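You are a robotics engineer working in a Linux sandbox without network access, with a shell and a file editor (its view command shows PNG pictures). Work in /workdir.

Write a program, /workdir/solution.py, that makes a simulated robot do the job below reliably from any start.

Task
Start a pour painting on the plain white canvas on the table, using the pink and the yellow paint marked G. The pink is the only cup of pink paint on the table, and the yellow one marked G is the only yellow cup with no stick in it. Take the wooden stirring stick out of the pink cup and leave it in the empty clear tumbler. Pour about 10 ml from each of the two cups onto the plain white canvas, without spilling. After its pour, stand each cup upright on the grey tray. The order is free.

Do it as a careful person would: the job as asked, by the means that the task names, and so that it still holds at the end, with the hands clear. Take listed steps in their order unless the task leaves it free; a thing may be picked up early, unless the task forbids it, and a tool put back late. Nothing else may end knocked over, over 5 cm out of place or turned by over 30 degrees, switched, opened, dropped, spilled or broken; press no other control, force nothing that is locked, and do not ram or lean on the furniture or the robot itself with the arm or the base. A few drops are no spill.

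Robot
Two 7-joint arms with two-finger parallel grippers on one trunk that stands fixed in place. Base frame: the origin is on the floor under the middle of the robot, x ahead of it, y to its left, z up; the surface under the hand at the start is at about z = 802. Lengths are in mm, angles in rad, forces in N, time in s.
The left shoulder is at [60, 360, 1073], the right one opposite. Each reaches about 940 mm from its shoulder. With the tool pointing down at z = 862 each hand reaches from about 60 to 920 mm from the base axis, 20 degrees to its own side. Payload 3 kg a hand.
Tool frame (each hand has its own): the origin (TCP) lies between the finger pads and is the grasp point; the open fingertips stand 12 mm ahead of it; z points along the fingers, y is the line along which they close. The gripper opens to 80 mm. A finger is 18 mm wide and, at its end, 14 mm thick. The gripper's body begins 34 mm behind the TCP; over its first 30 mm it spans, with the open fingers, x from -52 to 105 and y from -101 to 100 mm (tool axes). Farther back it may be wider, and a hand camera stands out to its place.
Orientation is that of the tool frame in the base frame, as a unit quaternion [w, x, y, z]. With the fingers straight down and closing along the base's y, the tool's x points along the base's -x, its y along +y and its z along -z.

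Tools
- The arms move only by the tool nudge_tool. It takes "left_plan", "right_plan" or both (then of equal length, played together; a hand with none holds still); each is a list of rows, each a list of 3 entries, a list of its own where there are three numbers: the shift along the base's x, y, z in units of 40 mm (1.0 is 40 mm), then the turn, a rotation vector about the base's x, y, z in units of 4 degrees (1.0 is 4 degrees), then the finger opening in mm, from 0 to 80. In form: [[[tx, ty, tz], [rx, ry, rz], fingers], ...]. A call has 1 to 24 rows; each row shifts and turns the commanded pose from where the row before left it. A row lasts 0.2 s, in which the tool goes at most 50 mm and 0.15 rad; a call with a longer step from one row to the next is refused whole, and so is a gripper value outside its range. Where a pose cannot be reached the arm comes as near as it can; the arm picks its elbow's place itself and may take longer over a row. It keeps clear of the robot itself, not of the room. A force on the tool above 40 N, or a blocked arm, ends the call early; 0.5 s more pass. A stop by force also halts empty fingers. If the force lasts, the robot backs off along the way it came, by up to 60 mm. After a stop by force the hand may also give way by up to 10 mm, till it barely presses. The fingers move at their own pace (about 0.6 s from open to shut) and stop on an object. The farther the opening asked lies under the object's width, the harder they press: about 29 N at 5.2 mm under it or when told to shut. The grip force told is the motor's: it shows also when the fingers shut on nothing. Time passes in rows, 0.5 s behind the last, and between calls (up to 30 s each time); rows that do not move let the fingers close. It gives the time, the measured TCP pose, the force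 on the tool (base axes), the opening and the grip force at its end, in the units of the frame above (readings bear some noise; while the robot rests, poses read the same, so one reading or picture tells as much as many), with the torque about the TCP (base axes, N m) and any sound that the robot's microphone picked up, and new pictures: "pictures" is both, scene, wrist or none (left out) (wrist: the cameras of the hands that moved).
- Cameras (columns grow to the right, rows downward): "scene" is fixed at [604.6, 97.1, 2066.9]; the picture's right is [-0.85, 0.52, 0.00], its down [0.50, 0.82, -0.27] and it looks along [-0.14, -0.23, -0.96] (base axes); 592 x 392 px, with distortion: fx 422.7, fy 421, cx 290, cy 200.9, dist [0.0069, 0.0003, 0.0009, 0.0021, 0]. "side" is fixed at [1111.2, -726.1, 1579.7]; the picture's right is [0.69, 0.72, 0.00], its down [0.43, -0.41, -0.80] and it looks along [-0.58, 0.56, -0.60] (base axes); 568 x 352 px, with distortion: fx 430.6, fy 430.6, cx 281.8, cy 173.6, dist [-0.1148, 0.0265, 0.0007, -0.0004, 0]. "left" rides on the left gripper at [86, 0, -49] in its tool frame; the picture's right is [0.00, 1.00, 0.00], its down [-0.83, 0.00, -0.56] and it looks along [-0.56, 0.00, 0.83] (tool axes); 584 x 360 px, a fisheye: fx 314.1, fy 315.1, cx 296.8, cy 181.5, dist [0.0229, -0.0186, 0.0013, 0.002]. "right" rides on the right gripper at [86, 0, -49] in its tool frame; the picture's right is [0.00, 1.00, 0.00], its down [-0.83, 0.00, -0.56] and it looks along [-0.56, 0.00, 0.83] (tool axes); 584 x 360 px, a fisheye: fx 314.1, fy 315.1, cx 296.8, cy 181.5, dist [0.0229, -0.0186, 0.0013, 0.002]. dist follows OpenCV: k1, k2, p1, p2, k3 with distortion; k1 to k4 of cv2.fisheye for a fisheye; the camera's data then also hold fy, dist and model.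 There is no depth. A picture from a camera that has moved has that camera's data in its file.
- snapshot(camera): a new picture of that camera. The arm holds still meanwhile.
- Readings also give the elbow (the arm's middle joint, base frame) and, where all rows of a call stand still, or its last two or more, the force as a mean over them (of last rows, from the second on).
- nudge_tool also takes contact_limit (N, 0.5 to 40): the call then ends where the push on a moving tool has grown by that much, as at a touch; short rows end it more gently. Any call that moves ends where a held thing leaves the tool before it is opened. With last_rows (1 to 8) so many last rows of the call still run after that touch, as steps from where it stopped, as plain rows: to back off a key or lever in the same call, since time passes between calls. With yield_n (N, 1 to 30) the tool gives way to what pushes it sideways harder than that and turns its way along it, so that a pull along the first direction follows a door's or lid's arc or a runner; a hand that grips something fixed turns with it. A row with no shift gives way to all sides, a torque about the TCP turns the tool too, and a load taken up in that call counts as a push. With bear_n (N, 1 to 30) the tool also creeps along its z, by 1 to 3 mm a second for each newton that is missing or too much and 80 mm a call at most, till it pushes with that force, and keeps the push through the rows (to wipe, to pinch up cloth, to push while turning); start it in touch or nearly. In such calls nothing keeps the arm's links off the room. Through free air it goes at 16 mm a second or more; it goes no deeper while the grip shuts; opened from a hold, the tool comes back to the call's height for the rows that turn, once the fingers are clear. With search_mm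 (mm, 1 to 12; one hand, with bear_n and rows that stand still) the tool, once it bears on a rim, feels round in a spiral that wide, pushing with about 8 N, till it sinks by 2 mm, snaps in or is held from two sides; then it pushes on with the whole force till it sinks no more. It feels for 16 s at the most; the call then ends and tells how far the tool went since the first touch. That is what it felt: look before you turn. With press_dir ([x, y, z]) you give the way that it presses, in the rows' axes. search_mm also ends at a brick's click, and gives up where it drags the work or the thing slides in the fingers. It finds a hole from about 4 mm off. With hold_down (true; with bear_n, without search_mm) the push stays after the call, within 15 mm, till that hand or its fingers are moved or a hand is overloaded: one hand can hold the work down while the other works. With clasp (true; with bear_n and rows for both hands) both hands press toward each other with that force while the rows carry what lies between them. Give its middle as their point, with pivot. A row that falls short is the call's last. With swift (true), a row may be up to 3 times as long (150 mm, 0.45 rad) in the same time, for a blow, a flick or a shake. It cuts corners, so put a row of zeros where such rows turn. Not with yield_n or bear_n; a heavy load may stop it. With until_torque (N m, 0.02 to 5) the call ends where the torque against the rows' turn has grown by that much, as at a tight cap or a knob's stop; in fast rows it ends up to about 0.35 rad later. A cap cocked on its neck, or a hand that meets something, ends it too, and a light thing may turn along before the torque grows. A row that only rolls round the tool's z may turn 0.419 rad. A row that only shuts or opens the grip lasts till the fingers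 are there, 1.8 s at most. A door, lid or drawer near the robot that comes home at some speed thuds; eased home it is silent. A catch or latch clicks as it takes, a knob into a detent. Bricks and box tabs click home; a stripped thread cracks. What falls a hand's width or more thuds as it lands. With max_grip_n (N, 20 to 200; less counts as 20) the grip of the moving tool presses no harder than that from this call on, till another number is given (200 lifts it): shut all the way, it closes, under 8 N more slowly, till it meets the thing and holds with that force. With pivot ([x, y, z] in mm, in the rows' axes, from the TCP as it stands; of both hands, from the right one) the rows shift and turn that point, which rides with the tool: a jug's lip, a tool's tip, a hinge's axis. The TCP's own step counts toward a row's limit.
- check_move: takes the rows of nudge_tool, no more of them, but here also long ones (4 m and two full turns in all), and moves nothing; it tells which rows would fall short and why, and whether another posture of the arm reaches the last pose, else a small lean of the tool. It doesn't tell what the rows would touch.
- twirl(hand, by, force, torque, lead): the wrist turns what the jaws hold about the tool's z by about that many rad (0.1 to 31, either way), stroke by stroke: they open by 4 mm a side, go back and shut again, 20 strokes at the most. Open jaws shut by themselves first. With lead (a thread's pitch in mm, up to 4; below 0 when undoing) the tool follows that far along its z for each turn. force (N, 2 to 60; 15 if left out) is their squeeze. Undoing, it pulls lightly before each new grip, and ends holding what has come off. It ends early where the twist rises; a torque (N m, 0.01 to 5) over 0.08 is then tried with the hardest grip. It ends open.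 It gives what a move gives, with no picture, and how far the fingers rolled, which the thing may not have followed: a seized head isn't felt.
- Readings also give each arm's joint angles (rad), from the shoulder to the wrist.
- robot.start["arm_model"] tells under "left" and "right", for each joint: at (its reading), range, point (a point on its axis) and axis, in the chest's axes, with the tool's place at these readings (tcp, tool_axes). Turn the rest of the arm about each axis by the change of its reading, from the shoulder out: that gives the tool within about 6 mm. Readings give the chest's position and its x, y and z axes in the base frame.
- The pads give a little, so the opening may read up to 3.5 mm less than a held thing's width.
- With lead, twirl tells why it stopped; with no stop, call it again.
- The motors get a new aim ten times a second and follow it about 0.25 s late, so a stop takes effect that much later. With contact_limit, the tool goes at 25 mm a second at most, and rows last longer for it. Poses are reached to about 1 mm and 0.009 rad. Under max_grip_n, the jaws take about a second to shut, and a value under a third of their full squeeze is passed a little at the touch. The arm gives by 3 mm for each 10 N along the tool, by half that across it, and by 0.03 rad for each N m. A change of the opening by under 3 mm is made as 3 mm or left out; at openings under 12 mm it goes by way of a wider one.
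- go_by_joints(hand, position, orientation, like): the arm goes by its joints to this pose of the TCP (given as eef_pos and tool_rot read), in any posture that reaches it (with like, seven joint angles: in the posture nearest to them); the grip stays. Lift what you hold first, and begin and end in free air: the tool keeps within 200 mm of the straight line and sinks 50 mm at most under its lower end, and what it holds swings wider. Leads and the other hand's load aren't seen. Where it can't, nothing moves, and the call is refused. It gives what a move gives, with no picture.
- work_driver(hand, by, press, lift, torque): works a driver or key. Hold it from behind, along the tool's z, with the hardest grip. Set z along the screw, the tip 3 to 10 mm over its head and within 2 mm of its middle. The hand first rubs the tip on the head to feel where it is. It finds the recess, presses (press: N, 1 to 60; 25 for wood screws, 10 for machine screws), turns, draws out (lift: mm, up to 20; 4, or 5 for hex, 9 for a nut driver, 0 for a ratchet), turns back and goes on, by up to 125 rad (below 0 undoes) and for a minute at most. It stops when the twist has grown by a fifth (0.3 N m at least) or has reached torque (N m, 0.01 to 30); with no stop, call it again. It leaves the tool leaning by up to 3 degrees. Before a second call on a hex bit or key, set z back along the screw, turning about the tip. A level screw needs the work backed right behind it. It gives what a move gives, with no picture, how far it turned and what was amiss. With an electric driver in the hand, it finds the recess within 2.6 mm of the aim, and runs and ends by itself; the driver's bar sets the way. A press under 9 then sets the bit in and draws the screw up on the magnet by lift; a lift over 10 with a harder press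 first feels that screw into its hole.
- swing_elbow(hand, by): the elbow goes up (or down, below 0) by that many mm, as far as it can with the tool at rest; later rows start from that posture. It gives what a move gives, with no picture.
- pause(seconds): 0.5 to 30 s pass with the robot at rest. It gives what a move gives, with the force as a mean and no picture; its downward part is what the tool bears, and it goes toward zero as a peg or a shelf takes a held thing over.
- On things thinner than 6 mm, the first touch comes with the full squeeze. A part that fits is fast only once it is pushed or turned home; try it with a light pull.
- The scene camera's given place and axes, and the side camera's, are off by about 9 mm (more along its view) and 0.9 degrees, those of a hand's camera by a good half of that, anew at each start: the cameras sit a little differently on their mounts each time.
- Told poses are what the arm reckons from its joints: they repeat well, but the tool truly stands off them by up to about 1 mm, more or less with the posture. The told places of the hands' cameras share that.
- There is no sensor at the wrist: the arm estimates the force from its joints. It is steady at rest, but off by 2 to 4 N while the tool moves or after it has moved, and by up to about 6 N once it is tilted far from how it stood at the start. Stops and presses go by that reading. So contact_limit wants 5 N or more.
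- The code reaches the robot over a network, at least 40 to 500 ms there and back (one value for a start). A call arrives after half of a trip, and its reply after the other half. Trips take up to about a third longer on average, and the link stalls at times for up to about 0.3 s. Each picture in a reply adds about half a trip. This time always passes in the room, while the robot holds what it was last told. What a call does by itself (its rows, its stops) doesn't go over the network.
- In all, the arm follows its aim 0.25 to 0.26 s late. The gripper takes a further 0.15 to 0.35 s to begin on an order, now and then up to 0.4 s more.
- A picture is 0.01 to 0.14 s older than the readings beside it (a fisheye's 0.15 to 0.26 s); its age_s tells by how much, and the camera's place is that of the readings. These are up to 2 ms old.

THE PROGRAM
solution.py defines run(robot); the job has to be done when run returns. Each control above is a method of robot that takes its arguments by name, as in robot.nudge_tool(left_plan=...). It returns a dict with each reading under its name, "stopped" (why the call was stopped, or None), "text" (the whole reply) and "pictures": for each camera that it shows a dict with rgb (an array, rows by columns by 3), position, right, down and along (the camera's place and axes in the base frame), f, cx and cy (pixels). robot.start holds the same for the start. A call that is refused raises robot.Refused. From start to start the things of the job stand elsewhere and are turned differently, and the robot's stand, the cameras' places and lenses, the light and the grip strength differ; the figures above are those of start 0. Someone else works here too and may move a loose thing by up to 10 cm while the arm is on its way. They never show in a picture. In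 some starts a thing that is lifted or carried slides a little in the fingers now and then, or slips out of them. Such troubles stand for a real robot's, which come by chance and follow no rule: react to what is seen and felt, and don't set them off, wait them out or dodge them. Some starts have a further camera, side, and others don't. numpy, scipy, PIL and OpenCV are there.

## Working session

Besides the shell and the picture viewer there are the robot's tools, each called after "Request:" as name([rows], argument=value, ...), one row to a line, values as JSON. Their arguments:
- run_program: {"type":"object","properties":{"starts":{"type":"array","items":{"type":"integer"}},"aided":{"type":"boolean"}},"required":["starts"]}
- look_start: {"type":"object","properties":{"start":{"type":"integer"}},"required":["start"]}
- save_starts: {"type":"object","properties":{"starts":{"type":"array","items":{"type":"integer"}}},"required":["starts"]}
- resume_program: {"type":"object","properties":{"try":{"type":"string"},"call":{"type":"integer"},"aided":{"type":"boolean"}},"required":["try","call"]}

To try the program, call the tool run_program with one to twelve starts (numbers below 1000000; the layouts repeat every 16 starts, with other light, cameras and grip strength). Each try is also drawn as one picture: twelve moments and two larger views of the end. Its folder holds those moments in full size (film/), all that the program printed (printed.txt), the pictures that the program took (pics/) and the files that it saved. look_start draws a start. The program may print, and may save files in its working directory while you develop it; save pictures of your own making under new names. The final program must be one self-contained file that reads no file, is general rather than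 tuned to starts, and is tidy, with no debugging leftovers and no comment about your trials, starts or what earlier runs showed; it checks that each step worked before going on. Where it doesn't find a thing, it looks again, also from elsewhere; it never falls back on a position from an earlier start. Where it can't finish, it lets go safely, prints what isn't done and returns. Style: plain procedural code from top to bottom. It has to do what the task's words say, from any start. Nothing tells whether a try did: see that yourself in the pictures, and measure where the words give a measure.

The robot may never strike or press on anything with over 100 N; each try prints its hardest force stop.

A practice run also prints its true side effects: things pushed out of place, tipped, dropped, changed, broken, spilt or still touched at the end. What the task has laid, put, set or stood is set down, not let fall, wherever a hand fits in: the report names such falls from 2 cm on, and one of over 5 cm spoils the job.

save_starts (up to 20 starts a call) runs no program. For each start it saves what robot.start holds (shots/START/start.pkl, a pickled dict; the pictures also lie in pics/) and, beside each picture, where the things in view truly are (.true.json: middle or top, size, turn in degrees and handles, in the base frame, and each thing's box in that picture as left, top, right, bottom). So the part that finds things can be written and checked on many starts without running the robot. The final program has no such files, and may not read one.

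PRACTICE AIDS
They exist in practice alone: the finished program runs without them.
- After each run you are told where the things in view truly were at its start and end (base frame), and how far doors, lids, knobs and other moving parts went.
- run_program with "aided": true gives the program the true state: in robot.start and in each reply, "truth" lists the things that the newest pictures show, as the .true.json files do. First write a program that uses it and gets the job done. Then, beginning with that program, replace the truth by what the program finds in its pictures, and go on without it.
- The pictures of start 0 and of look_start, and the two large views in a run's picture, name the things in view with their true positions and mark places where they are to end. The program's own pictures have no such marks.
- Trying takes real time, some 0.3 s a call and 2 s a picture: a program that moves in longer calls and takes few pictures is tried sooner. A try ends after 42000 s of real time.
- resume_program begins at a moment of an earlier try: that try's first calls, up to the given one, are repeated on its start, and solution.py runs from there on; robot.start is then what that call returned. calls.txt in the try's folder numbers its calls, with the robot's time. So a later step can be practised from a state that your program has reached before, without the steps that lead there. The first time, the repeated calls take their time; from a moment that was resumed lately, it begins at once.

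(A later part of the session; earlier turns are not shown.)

```bash
cd /workdir && mkdir -p tmp && cat > tmp/summ.py <<'E'
import pickle, json, glob, numpy as np, cv2
for s in range(20):
    st=pickle.load(open(f'shots/{s}/start.pkl','rb'))
    things={}
    for f in glob.glob(f'shots/{s}/pics/*.true.json'):
        for t in json.load(open(f))['things']:
            things[(t['name'],tuple(t['centre']))]=t
    print('==',s, st['left_eef_pos'], st['right_eef_pos'], st['chest position'], st['pictures']['scene']['position'], st['pictures']['scene']['rgb'].shape, st['pictures']['left']['rgb'].shape, st['pictures']['left']['f'], st['pictures']['left'].get('model'))
    for k,t in sorted(things.items()):
        if 'paper' in k[0] or 'orange' in k[0] or 'yellow-t' in k[0]: continue
        print('   ',k[0],t['centre'],t['size'],t['yaw'],t['tilt'],t['foot_top_z'])
E
python3 tmp/summ.py
```

```text
== 0 [642.2, 125.2, 1127.1] [511.9, -371.9, 1207.1] [-0.0, -0.0, 1073.1] [ 604.6   97.1 2066.9] (392, 592, 3) (360, 584, 3) 314.1 fisheye
    drip tray [326.0, -6.0, 811.0] [380.0, 300.0, 22.0] -87.0 0 [800.0, 822.0]
    paint cup [344.0, 341.0, 835.0] [62.0, 61.0, 70.0] -45.0 0 [800.0, 870.0]
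    paint cup [459.0, -270.0, 836.0] [62.0, 61.0, 70.0] -90.0 3 [799.0, 873.0]
    paint cup [631.0, 89.0, 837.0] [62.0, 61.0, 70.0] -90.0 0 [802.0, 872.0]
    paint cup [647.0, 330.0, 837.0] [62.0, 61.0, 70.0] -90.0 0 [802.0, 872.0]
    paint cup [656.0, 258.0, 837.0] [62.0, 61.0, 70.0] -90.0 0 [802.0, 872.0]
    pink-tipped cup-g stirring stick [443.0, -267.0, 853.0] [112.0, 9.0, 2.0] -12.0 124 [805.0, 900.0]
    plastic tumbler [337.0, -426.0, 836.0] [91.0, 89.0, 73.0] 18.0 0 [800.0, 873.0]
    white canvas [842.0, -7.0, 868.0] [203.0, 254.0, 17.0] -91.0 0 [859.0, 876.0]
== 1 [667.3, 112.7, 1170.6] [491.4, -398.8, 1152.6] [0.0, 0.0, 1073.1] [ 371.9 -146.  2056.3] (392, 592, 3) (360, 584, 3) 314.1 fisheye
    drip tray [333.0, -31.0, 812.0] [380.0, 300.0, 22.0] 6.0 0 [800.0, 824.0]
    paint cup [379.0, 282.0, 835.0] [62.0, 61.0, 70.0] 47.0 0 [800.0, 870.0]
    paint cup [459.0, -270.0, 836.0] [62.0, 61.0, 70.0] -90.0 3 [799.0, 873.0]
    paint cup [620.0, -377.0, 837.0] [62.0, 61.0, 70.0] -90.0 0 [802.0, 872.0]
    paint cup [628.0, -463.0, 837.0] [62.0, 61.0, 70.0] -90.0 0 [802.0, 872.0]
    paint cup [631.0, 89.0, 837.0] [62.0, 61.0, 70.0] -90.0 0 [802.0, 872.0]
    paint cup [656.0, 258.0, 837.0] [62.0, 61.0, 70.0] -90.0 0 [802.0, 872.0]
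    pink-tipped cup-g stirring stick [443.0, -267.0, 853.0] [112.0, 9.0, 2.0] -12.0 124 [805.0, 900.0]
    plastic tumbler [319.0, -518.0, 836.0] [91.0, 89.0, 73.0] -144.0 0 [800.0, 873.0]
    white canvas [842.0, -7.0, 868.0] [203.0, 254.0, 17.0] -91.0 0 [859.0, 876.0]
== 2 [596.5, 185.4, 1185.6] [496.7, -241.1, 1123.7] [-0.0, 0.1, 1073.0] [ 952.6   72.7 1934.7] (392, 592, 3) (360, 584, 3) 314.1 fisheye
    drip tray [340.0, 40.0, 811.0] [380.0, 300.0, 22.0] -90.0 0 [800.0, 822.0]
    paint cup [459.0, -220.0, 836.0] [62.0, 61.0, 70.0] -90.0 3 [799.0, 873.0]
    paint cup [540.0, 450.0, 837.0] [62.0, 61.0, 70.0] 5.0 0 [802.0, 872.0]
    paint cup [620.0, -327.0, 837.0] [62.0, 61.0, 70.0] -90.0 0 [802.0, 872.0]
    paint cup [631.0, -81.0, 837.0] [62.0, 61.0, 70.0] -90.0 0 [802.0, 872.0]
    paint cup [631.0, 139.0, 837.0] [62.0, 61.0, 70.0] -90.0 0 [802.0, 872.0]
    paint cup [632.0, -150.0, 837.0] [62.0, 61.0, 70.0] -90.0 0 [802.0, 872.0]
    pink-tipped cup-g stirring stick [443.0, -217.0, 853.0] [112.0, 9.0, 2.0] -12.0 124 [805.0, 900.0]
    plastic tumbler [436.0, -366.0, 836.0] [91.0, 89.0, 73.0] 108.0 0 [800.0, 873.0]
    white canvas [842.0, 43.0, 868.0] [203.0, 254.0, 17.0] -91.0 0 [859.0, 876.0]
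== 3 [567.7, 25.5, 1228.7] [433.0, -324.2, 1194.7] [-0.0, -0.1, 1073.0] [ 641.4 -323.1 2037.9] (392, 592, 3) (360, 584, 3) 314.1 fisheye
    drip tray [390.0, -60.0, 811.0] [380.0, 300.0, 22.0] -90.0 0 [800.0, 822.0]
    paint cup [306.0, 204.0, 835.0] [62.0, 61.0, 70.0] -58.0 0 [800.0, 870.0]
    paint cup [509.0, -320.0, 836.0] [62.0, 61.0, 70.0] -90.0 3 [799.0, 873.0]
    paint cup [670.0, -427.0, 837.0] [62.0, 61.0, 70.0] -90.0 0 [802.0, 872.0]
    paint cup [681.0, 39.0, 837.0] [62.0, 61.0, 70.0] -90.0 0 [802.0, 872.0]
    paint cup [682.0, -250.0, 837.0] [62.0, 61.0, 70.0] -90.0 0 [802.0, 872.0]
    pink-tipped cup-g stirring stick [493.0, -317.0, 853.0] [112.0, 9.0, 2.0] -12.0 124 [805.0, 900.0]
    plastic tumbler [403.0, -405.0, 836.0] [91.0, 89.0, 73.0] -124.0 0 [800.0, 873.0]
    white canvas [892.0, -57.0, 868.0] [203.0, 254.0, 17.0] -91.0 0 [859.0, 876.0]
== 4 [566.0, 43.2, 1218.6] [418.7, -358.2, 1202.9] [0.0, -0.1, 1072.9] [1019.6 -366.1 2295.9] (392, 592, 3) (360, 584, 3) 314.1 fisheye
    drip tray [396.0, -45.0, 812.0] [380.0, 300.0, 22.0] 85.0 0 [800.0, 824.0]
    paint cup [505.0, 287.0, 835.0] [62.0, 61.0, 70.0] -134.0 0 [800.0, 870.0]
    paint cup [509.0, -320.0, 836.0] [62.0, 61.0, 70.0] -90.0 3 [799.0, 873.0]
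    paint cup [670.0, -427.0, 837.0] [62.0, 61.0, 70.0] -90.0 0 [802.0, 872.0]
    paint cup [681.0, 39.0, 837.0] [62.0, 61.0, 70.0] -90.0 0 [802.0, 872.0]
    paint cup [706.0, 208.0, 837.0] [62.0, 61.0, 70.0] -90.0 0 [802.0, 872.0]
    pink-tipped cup-g stirring stick [493.0, -317.0, 853.0] [112.0, 9.0, 2.0] -12.0 124 [805.0, 900.0]
    plastic tumbler [350.0, -538.0, 836.0] [91.0, 89.0, 73.0] -149.0 0 [800.0, 873.0]
    white canvas [892.0, -57.0, 868.0] [203.0, 254.0, 17.0] -91.0 0 [859.0, 876.0]
== 5 [627.4, 91.1, 1176.9] [559.9, -371.8, 1167.1] [0.1, -0.1, 1072.9] [ 330.2 -183.  2045.5] (392, 592, 3) (360, 584, 3) 314.1 fisheye
    drip tray [390.0, -10.0, 811.0] [380.0, 300.0, 22.0] -90.0 0 [800.0, 822.0]
    paint cup [505.0, 471.0, 835.0] [62.0, 61.0, 70.0] 63.0 0 [800.0, 870.0]
    paint cup [509.0, -270.0, 836.0] [62.0, 61.0, 70.0] -90.0 3 [799.0, 873.0]
    paint cup [670.0, -377.0, 837.0] [62.0, 61.0, 70.0] -90.0 0 [802.0, 872.0]
    paint cup [678.0, -463.0, 837.0] [62.0, 61.0, 70.0] -90.0 0 [802.0, 872.0]
    paint cup [681.0, 89.0, 837.0] [62.0, 61.0, 70.0] -90.0 0 [802.0, 872.0]
    pink-tipped cup-g stirring stick [493.0, -267.0, 853.0] [112.0, 9.0, 2.0] -12.0 124 [805.0, 900.0]
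    plastic tumbler [388.0, -491.0, 836.0] [91.0, 89.0, 73.0] 121.0 0 [800.0, 873.0]
    white canvas [892.0, -7.0, 868.0] [203.0, 254.0, 17.0] -91.0 0 [859.0, 876.0]
== 6 [640.2, 121.9, 1124.1] [460.2, -294.0, 1151.0] [-0.1, 0.2, 1073.0] [ 633.2   77.9 1985.8] (392, 592, 3) (360, 584, 3) 314.1 fisheye
    drip tray [310.0, 9.0, 811.0] [380.0, 300.0, 22.0] 92.0 0 [800.0, 822.0]
    paint cup [431.0, 260.0, 835.0] [62.0, 61.0, 70.0] -130.0 0 [800.0, 870.0]
    paint cup [459.0, -270.0, 836.0] [62.0, 61.0, 70.0] -90.0 3 [799.0, 873.0]
    paint cup [631.0, 89.0, 837.0] [62.0, 61.0, 70.0] -90.0 0 [802.0, 872.0]
    paint cup [647.0, 330.0, 837.0] [62.0, 61.0, 70.0] -90.0 0 [802.0, 872.0]
    paint cup [656.0, 258.0, 837.0] [62.0, 61.0, 70.0] -90.0 0 [802.0, 872.0]
    pink-tipped cup-g stirring stick [443.0, -267.0, 853.0] [112.0, 9.0, 2.0] -12.0 124 [805.0, 900.0]
    plastic tumbler [388.0, -451.0, 836.0] [91.0, 89.0, 73.0] -99.0 0 [800.0, 873.0]
    white canvas [842.0, -7.0, 868.0] [203.0, 254.0, 17.0] -91.0 0 [859.0, 876.0]
== 7 [565.1, 14.4, 1199.9] [503.6, -436.2, 1156.4] [-0.2, -0.0, 1073.0] [ 624.6  -57.6 2066.6] (392, 592, 3) (360, 584, 3) 314.1 fisheye
    drip tray [340.0, -60.0, 811.0] [380.0, 300.0, 22.0] -90.0 0 [800.0, 822.0]
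    paint cup [421.0, 312.0, 835.0] [62.0, 61.0, 70.0] 133.0 0 [800.0, 870.0]
    paint cup [459.0, -320.0, 836.0] [62.0, 61.0, 70.0] -90.0 3 [799.0, 873.0]
    paint cup [620.0, -427.0, 837.0] [62.0, 61.0, 70.0] -90.0 0 [802.0, 872.0]
    paint cup [628.0, -513.0, 837.0] [62.0, 61.0, 70.0] -90.0 0 [802.0, 872.0]
    paint cup [631.0, 39.0, 837.0] [62.0, 61.0, 70.0] -90.0 0 [802.0, 872.0]
    paint cup [632.0, -250.0, 837.0] [62.0, 61.0, 70.0] -90.0 0 [802.0, 872.0]
    pink-tipped cup-g stirring stick [443.0, -317.0, 853.0] [112.0, 9.0, 2.0] -12.0 124 [805.0, 900.0]
    plastic tumbler [427.0, -508.0, 836.0] [91.0, 89.0, 73.0] -69.0 0 [800.0, 873.0]
    white canvas [842.0, -57.0, 868.0] [203.0, 254.0, 17.0] -91.0 0 [859.0, 876.0]
== 8 [562.3, 116.9, 1138.8] [488.5, -308.8, 1149.9] [0.2, -0.0, 1073.0] [ 248.2  217.7 2004.1] (392, 592, 3) (360, 584, 3) 314.1 fisheye
    drip tray [392.0, 27.0, 811.0] [380.0, 300.0, 22.0] -90.0 0 [800.0, 822.0]
    paint cup [427.0, 407.0, 835.0] [62.0, 61.0, 70.0] 155.0 0 [800.0, 870.0]
    paint cup [509.0, -220.0, 836.0] [62.0, 61.0, 70.0] -90.0 3 [799.0, 873.0]
    paint cup [670.0, -327.0, 837.0] [62.0, 61.0, 70.0] -90.0 0 [802.0, 872.0]
    paint cup [681.0, -81.0, 837.0] [62.0, 61.0, 70.0] -90.0 0 [802.0, 872.0]
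    paint cup [681.0, 139.0, 837.0] [62.0, 61.0, 70.0] -90.0 0 [802.0, 872.0]
    pink-tipped cup-g stirring stick [493.0, -217.0, 853.0] [112.0, 9.0, 2.0] -12.0 124 [805.0, 900.0]
    plastic tumbler [327.0, -390.0, 836.0] [91.0, 89.0, 73.0] -171.0 0 [800.0, 873.0]
    white canvas [892.0, 43.0, 868.0] [203.0, 254.0, 17.0] -91.0 0 [859.0, 876.0]
== 9 [482.1, 176.1, 1147.7] [502.2, -257.4, 1123.3] [-0.0, 0.0, 1073.1] [ 560.4  182.5 2019.9] (392, 592, 3) (360, 584, 3) 314.1 fisheye
    drip tray [340.0, 90.0, 811.0] [380.0, 300.0, 22.0] -90.0 0 [800.0, 822.0]
    paint cup [419.0, 332.0, 835.0] [62.0, 61.0, 70.0] 159.0 0 [800.0, 870.0]
    paint cup [459.0, -170.0, 836.0] [62.0, 61.0, 70.0] -90.0 3 [799.0, 873.0]
    paint cup [620.0, -277.0, 837.0] [62.0, 61.0, 70.0] -90.0 0 [802.0, 872.0]
    paint cup [628.0, -363.0, 837.0] [62.0, 61.0, 70.0] -90.0 0 [802.0, 872.0]
    paint cup [631.0, 189.0, 837.0] [62.0, 61.0, 70.0] -90.0 0 [802.0, 872.0]
    paint cup [632.0, -100.0, 837.0] [62.0, 61.0, 70.0] -90.0 0 [802.0, 872.0]
    pink-tipped cup-g stirring stick [443.0, -167.0, 853.0] [112.0, 9.0, 2.0] -12.0 124 [805.0, 900.0]
    plastic tumbler [248.0, -253.0, 836.0] [91.0, 89.0, 73.0] 141.0 0 [800.0, 873.0]
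    white canvas [842.0, 93.0, 868.0] [203.0, 254.0, 17.0] -91.0 0 [859.0, 876.0]
== 10 [584.8, 20.0, 1201.6] [404.1, -324.7, 1200.8] [0.2, 0.1, 1073.1] [ 428.3 -184.  2117.4] (392, 592, 3) (360, 584, 3) 314.1 fisheye
    drip tray [340.0, -10.0, 811.0] [380.0, 300.0, 22.0] -90.0 0 [800.0, 822.0]
    paint cup [244.0, 265.0, 835.0] [62.0, 61.0, 70.0] -134.0 0 [800.0, 870.0]
    paint cup [459.0, -270.0, 836.0] [62.0, 61.0, 70.0] -90.0 3 [799.0, 873.0]
    paint cup [631.0, -131.0, 837.0] [62.0, 61.0, 70.0] -90.0 0 [802.0, 872.0]
    paint cup [631.0, 89.0, 837.0] [62.0, 61.0, 70.0] -90.0 0 [802.0, 872.0]
    pink-tipped cup-g stirring stick [443.0, -267.0, 853.0] [112.0, 9.0, 2.0] -12.0 124 [805.0, 900.0]
    plastic tumbler [320.0, -515.0, 836.0] [91.0, 89.0, 73.0] 0.0 0 [800.0, 873.0]
    white canvas [842.0, -7.0, 868.0] [203.0, 254.0, 17.0] -91.0 0 [859.0, 876.0]
== 11 [628.9, 237.2, 1215.4] [506.3, -361.5, 1201.4] [-0.1, -0.1, 1073.2] [ 260.4  135.8 2063.8] (392, 592, 3) (360, 584, 3) 314.1 fisheye
    drip tray [391.0, 94.0, 812.0] [380.0, 300.0, 22.0] -179.0 0 [800.0, 824.0]
    paint cup [287.0, 352.0, 835.0] [62.0, 61.0, 70.0] 134.0 0 [800.0, 870.0]
    paint cup [509.0, -220.0, 836.0] [62.0, 61.0, 70.0] -90.0 3 [799.0, 873.0]
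    paint cup [670.0, -327.0, 837.0] [62.0, 61.0, 70.0] -90.0 0 [802.0, 872.0]
    paint cup [678.0, -413.0, 837.0] [62.0, 61.0, 70.0] -90.0 0 [802.0, 872.0]
    paint cup [681.0, 139.0, 837.0] [62.0, 61.0, 70.0] -90.0 0 [802.0, 872.0]
    paint cup [697.0, 380.0, 837.0] [62.0, 61.0, 70.0] -90.0 0 [802.0, 872.0]
    paint cup [706.0, 308.0, 837.0] [62.0, 61.0, 70.0] -90.0 0 [802.0, 872.0]
    pink-tipped cup-g stirring stick [493.0, -217.0, 853.0] [112.0, 9.0, 2.0] -12.0 124 [805.0, 900.0]
    plastic tumbler [430.0, -422.0, 836.0] [91.0, 89.0, 73.0] 117.0 0 [800.0, 873.0]
    white canvas [892.0, 43.0, 868.0] [203.0, 254.0, 17.0] -91.0 0 [859.0, 876.0]
== 12 [572.0, 36.2, 1141.1] [451.4, -386.7, 1132.0] [-0.1, 0.0, 1072.9] [ 648.7  440.5 2299.4] (392, 592, 3) (360, 584, 3) 314.1 fisheye
    drip tray [340.0, -60.0, 811.0] [380.0, 300.0, 22.0] -90.0 0 [800.0, 822.0]
    paint cup [305.0, 213.0, 835.0] [62.0, 61.0, 70.0] -134.0 0 [800.0, 870.0]
    paint cup [459.0, -320.0, 836.0] [62.0, 61.0, 70.0] -90.0 3 [799.0, 873.0]
    paint cup [620.0, -427.0, 837.0] [62.0, 61.0, 70.0] -90.0 0 [802.0, 872.0]
    paint cup [631.0, 39.0, 837.0] [62.0, 61.0, 70.0] -90.0 0 [802.0, 872.0]
    paint cup [656.0, 208.0, 837.0] [62.0, 61.0, 70.0] -90.0 0 [802.0, 872.0]
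    pink-tipped cup-g stirring stick [443.0, -317.0, 853.0] [112.0, 9.0, 2.0] -12.0 124 [805.0, 900.0]
    plastic tumbler [317.0, -457.0, 836.0] [91.0, 89.0, 73.0] -173.0 0 [800.0, 873.0]
    white canvas [842.0, -57.0, 868.0] [203.0, 254.0, 17.0] -91.0 0 [859.0, 876.0]
== 13 [665.8, 168.5, 1194.1] [588.4, -331.3, 1208.5] [0.0, -0.0, 1072.8] [ 137.4 -108.3 1969.9] (392, 592, 3) (360, 584, 3) 314.1 fisheye
    drip tray [340.0, -10.0, 811.0] [380.0, 300.0, 22.0] -90.0 0 [800.0, 822.0]
    paint cup [354.0, 397.0, 835.0] [62.0, 61.0, 70.0] 84.0 0 [800.0, 870.0]
    paint cup [459.0, -270.0, 836.0] [62.0, 61.0, 70.0] -90.0 3 [799.0, 873.0]
    paint cup [620.0, -377.0, 837.0] [62.0, 61.0, 70.0] -90.0 0 [802.0, 872.0]
    paint cup [631.0, 89.0, 837.0] [62.0, 61.0, 70.0] -90.0 0 [802.0, 872.0]
    paint cup [656.0, 258.0, 837.0] [62.0, 61.0, 70.0] -90.0 0 [802.0, 872.0]
    pink-tipped cup-g stirring stick [443.0, -267.0, 853.0] [112.0, 9.0, 2.0] -12.0 124 [805.0, 900.0]
    plastic tumbler [242.0, -277.0, 836.0] [91.0, 89.0, 73.0] 90.0 0 [800.0, 873.0]
    white canvas [842.0, -7.0, 868.0] [203.0, 254.0, 17.0] -91.0 0 [859.0, 876.0]
== 14 [635.0, 150.5, 1197.7] [467.3, -259.0, 1131.9] [-0.2, -0.0, 1072.8] [ 691.9  -33.7 2090.6] (392, 592, 3) (360, 584, 3) 314.1 fisheye
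    drip tray [360.0, 40.0, 812.0] [380.0, 300.0, 22.0] -88.0 0 [800.0, 824.0]
    paint cup [320.0, 461.0, 835.0] [62.0, 61.0, 70.0] 106.0 0 [800.0, 870.0]
    paint cup [459.0, -220.0, 836.0] [62.0, 61.0, 70.0] -90.0 3 [799.0, 873.0]
    paint cup [620.0, -327.0, 837.0] [62.0, 61.0, 70.0] -90.0 0 [802.0, 872.0]
    paint cup [628.0, -413.0, 837.0] [62.0, 61.0, 70.0] -90.0 0 [802.0, 872.0]
    paint cup [631.0, 139.0, 837.0] [62.0, 61.0, 70.0] -90.0 0 [802.0, 872.0]
    paint cup [632.0, -150.0, 837.0] [62.0, 61.0, 70.0] -90.0 0 [802.0, 872.0]
    pink-tipped cup-g stirring stick [443.0, -217.0, 853.0] [112.0, 9.0, 2.0] -12.0 124 [805.0, 900.0]
    plastic tumbler [458.0, -386.0, 836.0] [91.0, 89.0, 73.0] 123.0 0 [800.0, 873.0]
    white canvas [842.0, 43.0, 868.0] [203.0, 254.0, 17.0] -91.0 0 [859.0, 876.0]
== 15 [475.6, 95.5, 1226.3] [533.5, -431.6, 1174.0] [0.0, 0.1, 1072.9] [ 849.4   95.6 1952.9] (392, 592, 3) (360, 584, 3) 314.1 fisheye
    drip tray [340.0, -10.0, 811.0] [380.0, 300.0, 22.0] -90.0 0 [800.0, 822.0]
    paint cup [459.0, -270.0, 836.0] [62.0, 61.0, 70.0] -90.0 3 [799.0, 873.0]
    paint cup [462.0, 357.0, 835.0] [62.0, 61.0, 70.0] -80.0 0 [800.0, 870.0]
    paint cup [620.0, -377.0, 837.0] [62.0, 61.0, 70.0] -90.0 0 [802.0, 872.0]
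    paint cup [628.0, -463.0, 837.0] [62.0, 61.0, 70.0] -90.0 0 [802.0, 872.0]
    paint cup [631.0, 89.0, 837.0] [62.0, 61.0, 70.0] -90.0 0 [802.0, 872.0]
    pink-tipped cup-g stirring stick [443.0, -267.0, 853.0] [112.0, 9.0, 2.0] -12.0 124 [805.0, 900.0]
    plastic tumbler [332.0, -364.0, 836.0] [91.0, 89.0, 73.0] -82.0 0 [800.0, 873.0]
    white canvas [842.0, -7.0, 868.0] [203.0, 254.0, 17.0] -91.0 0 [859.0, 876.0]
== 16 [648.4, 142.9, 1179.4] [489.8, -384.4, 1196.7] [-0.1, 0.0, 1073.1] [ 2.8360e+02 -9.0000e-01  2.0482e+03] (392, 592, 3) (360, 584, 3) 314.1 fisheye
    drip tray [326.0, -6.0, 811.0] [380.0, 300.0, 22.0] -87.0 0 [800.0, 822.0]
    paint cup [344.0, 341.0, 835.0] [62.0, 61.0, 70.0] -45.0 0 [800.0, 870.0]
    paint cup [459.0, -270.0, 836.0] [62.0, 61.0, 70.0] -90.0 3 [799.0, 873.0]
    paint cup [620.0, -377.0, 837.0] [62.0, 61.0, 70.0] -90.0 0 [802.0, 872.0]
    paint cup [631.0, 89.0, 837.0] [62.0, 61.0, 70.0] -90.0 0 [802.0, 872.0]
    paint cup [656.0, 258.0, 837.0] [62.0, 61.0, 70.0] -90.0 0 [802.0, 872.0]
    pink-tipped cup-g stirring stick [443.0, -267.0, 853.0] [112.0, 9.0, 2.0] -12.0 124 [805.0, 900.0]
    plastic tumbler [337.0, -426.0, 836.0] [91.0, 89.0, 73.0] 18.0 0 [800.0, 873.0]
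    white canvas [842.0, -7.0, 868.0] [203.0, 254.0, 17.0] -91.0 0 [859.0, 876.0]
== 17 [333.8, 36.9, 1140.5] [450.2, -303.3, 1182.8] [-0.2, -0.1, 1073.1] [ 751.  -369.2 2010.9] (392, 592, 3) (360, 584, 3) 314.1 fisheye
    drip tray [333.0, -31.0, 812.0] [380.0, 300.0, 22.0] 6.0 0 [800.0, 824.0]
    paint cup [379.0, 282.0, 835.0] [62.0, 61.0, 70.0] 47.0 0 [800.0, 870.0]
    paint cup [459.0, -270.0, 836.0] [62.0, 61.0, 70.0] -90.0 3 [799.0, 873.0]
    paint cup [620.0, -377.0, 837.0] [62.0, 61.0, 70.0] -90.0 0 [802.0, 872.0]
    paint cup [628.0, -463.0, 837.0] [62.0, 61.0, 70.0] -90.0 0 [802.0, 872.0]
    paint cup [631.0, -131.0, 837.0] [62.0, 61.0, 70.0] -90.0 0 [802.0, 872.0]
    paint cup [631.0, 89.0, 837.0] [62.0, 61.0, 70.0] -90.0 0 [802.0, 872.0]
    paint cup [632.0, -200.0, 837.0] [62.0, 61.0, 70.0] -90.0 0 [802.0, 872.0]
    pink-tipped cup-g stirring stick [443.0, -267.0, 853.0] [112.0, 9.0, 2.0] -12.0 124 [805.0, 900.0]
    plastic tumbler [319.0, -518.0, 836.0] [91.0, 89.0, 73.0] -144.0 0 [800.0, 873.0]
    white canvas [842.0, -7.0, 868.0] [203.0, 254.0, 17.0] -91.0 0 [859.0, 876.0]
== 18 [607.2, 214.6, 1212.8] [458.3, -250.9, 1128.5] [0.0, 0.0, 1073.0] [ 824.1  212.  1962.1] (392, 592, 3) (360, 584, 3) 314.1 fisheye
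    drip tray [340.0, 40.0, 811.0] [380.0, 300.0, 22.0] -90.0 0 [800.0, 822.0]
    paint cup [459.0, -220.0, 836.0] [62.0, 61.0, 70.0] -90.0 3 [799.0, 873.0]
    paint cup [540.0, 450.0, 837.0] [62.0, 61.0, 70.0] 5.0 0 [802.0, 872.0]
    paint cup [620.0, -327.0, 837.0] [62.0, 61.0, 70.0] -90.0 0 [802.0, 872.0]
    paint cup [628.0, -413.0, 837.0] [62.0, 61.0, 70.0] -90.0 0 [802.0, 872.0]
    paint cup [631.0, -81.0, 837.0] [62.0, 61.0, 70.0] -90.0 0 [802.0, 872.0]
    paint cup [632.0, -150.0, 837.0] [62.0, 61.0, 70.0] -90.0 0 [802.0, 872.0]
    pink-tipped cup-g stirring stick [443.0, -217.0, 853.0] [112.0, 9.0, 2.0] -12.0 124 [805.0, 900.0]
    plastic tumbler [436.0, -366.0, 836.0] [91.0, 89.0, 73.0] 108.0 0 [800.0, 873.0]
    white canvas [842.0, 43.0, 868.0] [203.0, 254.0, 17.0] -91.0 0 [859.0, 876.0]
== 19 [576.4, -2.9, 1205.0] [374.5, -363.5, 1228.4] [-0.0, -0.0, 1073.0] [ 236.5  -69.1 2021.3] (392, 592, 3) (360, 584, 3) 314.1 fisheye
    drip tray [390.0, -60.0, 811.0] [380.0, 300.0, 22.0] -90.0 0 [800.0, 822.0]
    paint cup [306.0, 204.0, 835.0] [62.0, 61.0, 70.0] -58.0 0 [800.0, 870.0]
    paint cup [509.0, -320.0, 836.0] [62.0, 61.0, 70.0] -90.0 3 [799.0, 873.0]
    paint cup [681.0, -181.0, 837.0] [62.0, 61.0, 70.0] -90.0 0 [802.0, 872.0]
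    paint cup [681.0, 39.0, 837.0] [62.0, 61.0, 70.0] -90.0 0 [802.0, 872.0]
    paint cup [706.0, 208.0, 837.0] [62.0, 61.0, 70.0] -90.0 0 [802.0, 872.0]
    pink-tipped cup-g stirring stick [493.0, -317.0, 853.0] [112.0, 9.0, 2.0] -12.0 124 [805.0, 900.0]
    plastic tumbler [403.0, -405.0, 836.0] [91.0, 89.0, 73.0] -124.0 0 [800.0, 873.0]
    white canvas [892.0, -57.0, 868.0] [203.0, 254.0, 17.0] -91.0 0 [859.0, 876.0]
```

```bash
cd /workdir && cat > tmp/mont.py <<'E'
import pickle, numpy as np, cv2, sys
def mont(ims, cols, w,h):
    rows=(len(ims)+cols-1)//cols
    M=np.zeros((rows*h,cols*w,3),np.uint8)
    for i,im in enumerate(ims):
        s=min(w/im.shape[1],h/im.shape[0])
        r=cv2.resize(im,None,fx=s,fy=s,interpolation=cv2.INTER_CUBIC if s>1 else cv2.INTER_AREA)[:h,:w]
        M[i//cols*h:i//cols*h+r.shape[0], i%cols*w:i%cols*w+r.shape[1]]=r
    return M
if __name__=='__main__':
  for cam in ['scene','side','left','right']:
    for part in range(2):
        ims=[]
        for s in range(part*9,part*9+9):
            st=pickle.load(open(f'shots/{s}/start.pkl','rb'))
            im=st['pictures'][cam]['rgb'][:,:,::-1].copy()
            cv2.putText(im,str(s),(5,20),0,0.7,(0,255,0),2)
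            ims.append(im)
        cv2.imwrite(f'tmp/{cam}{part}.png',mont(ims,3,640,420))
E
python3 tmp/mont.py
```

```text
(no output)
```

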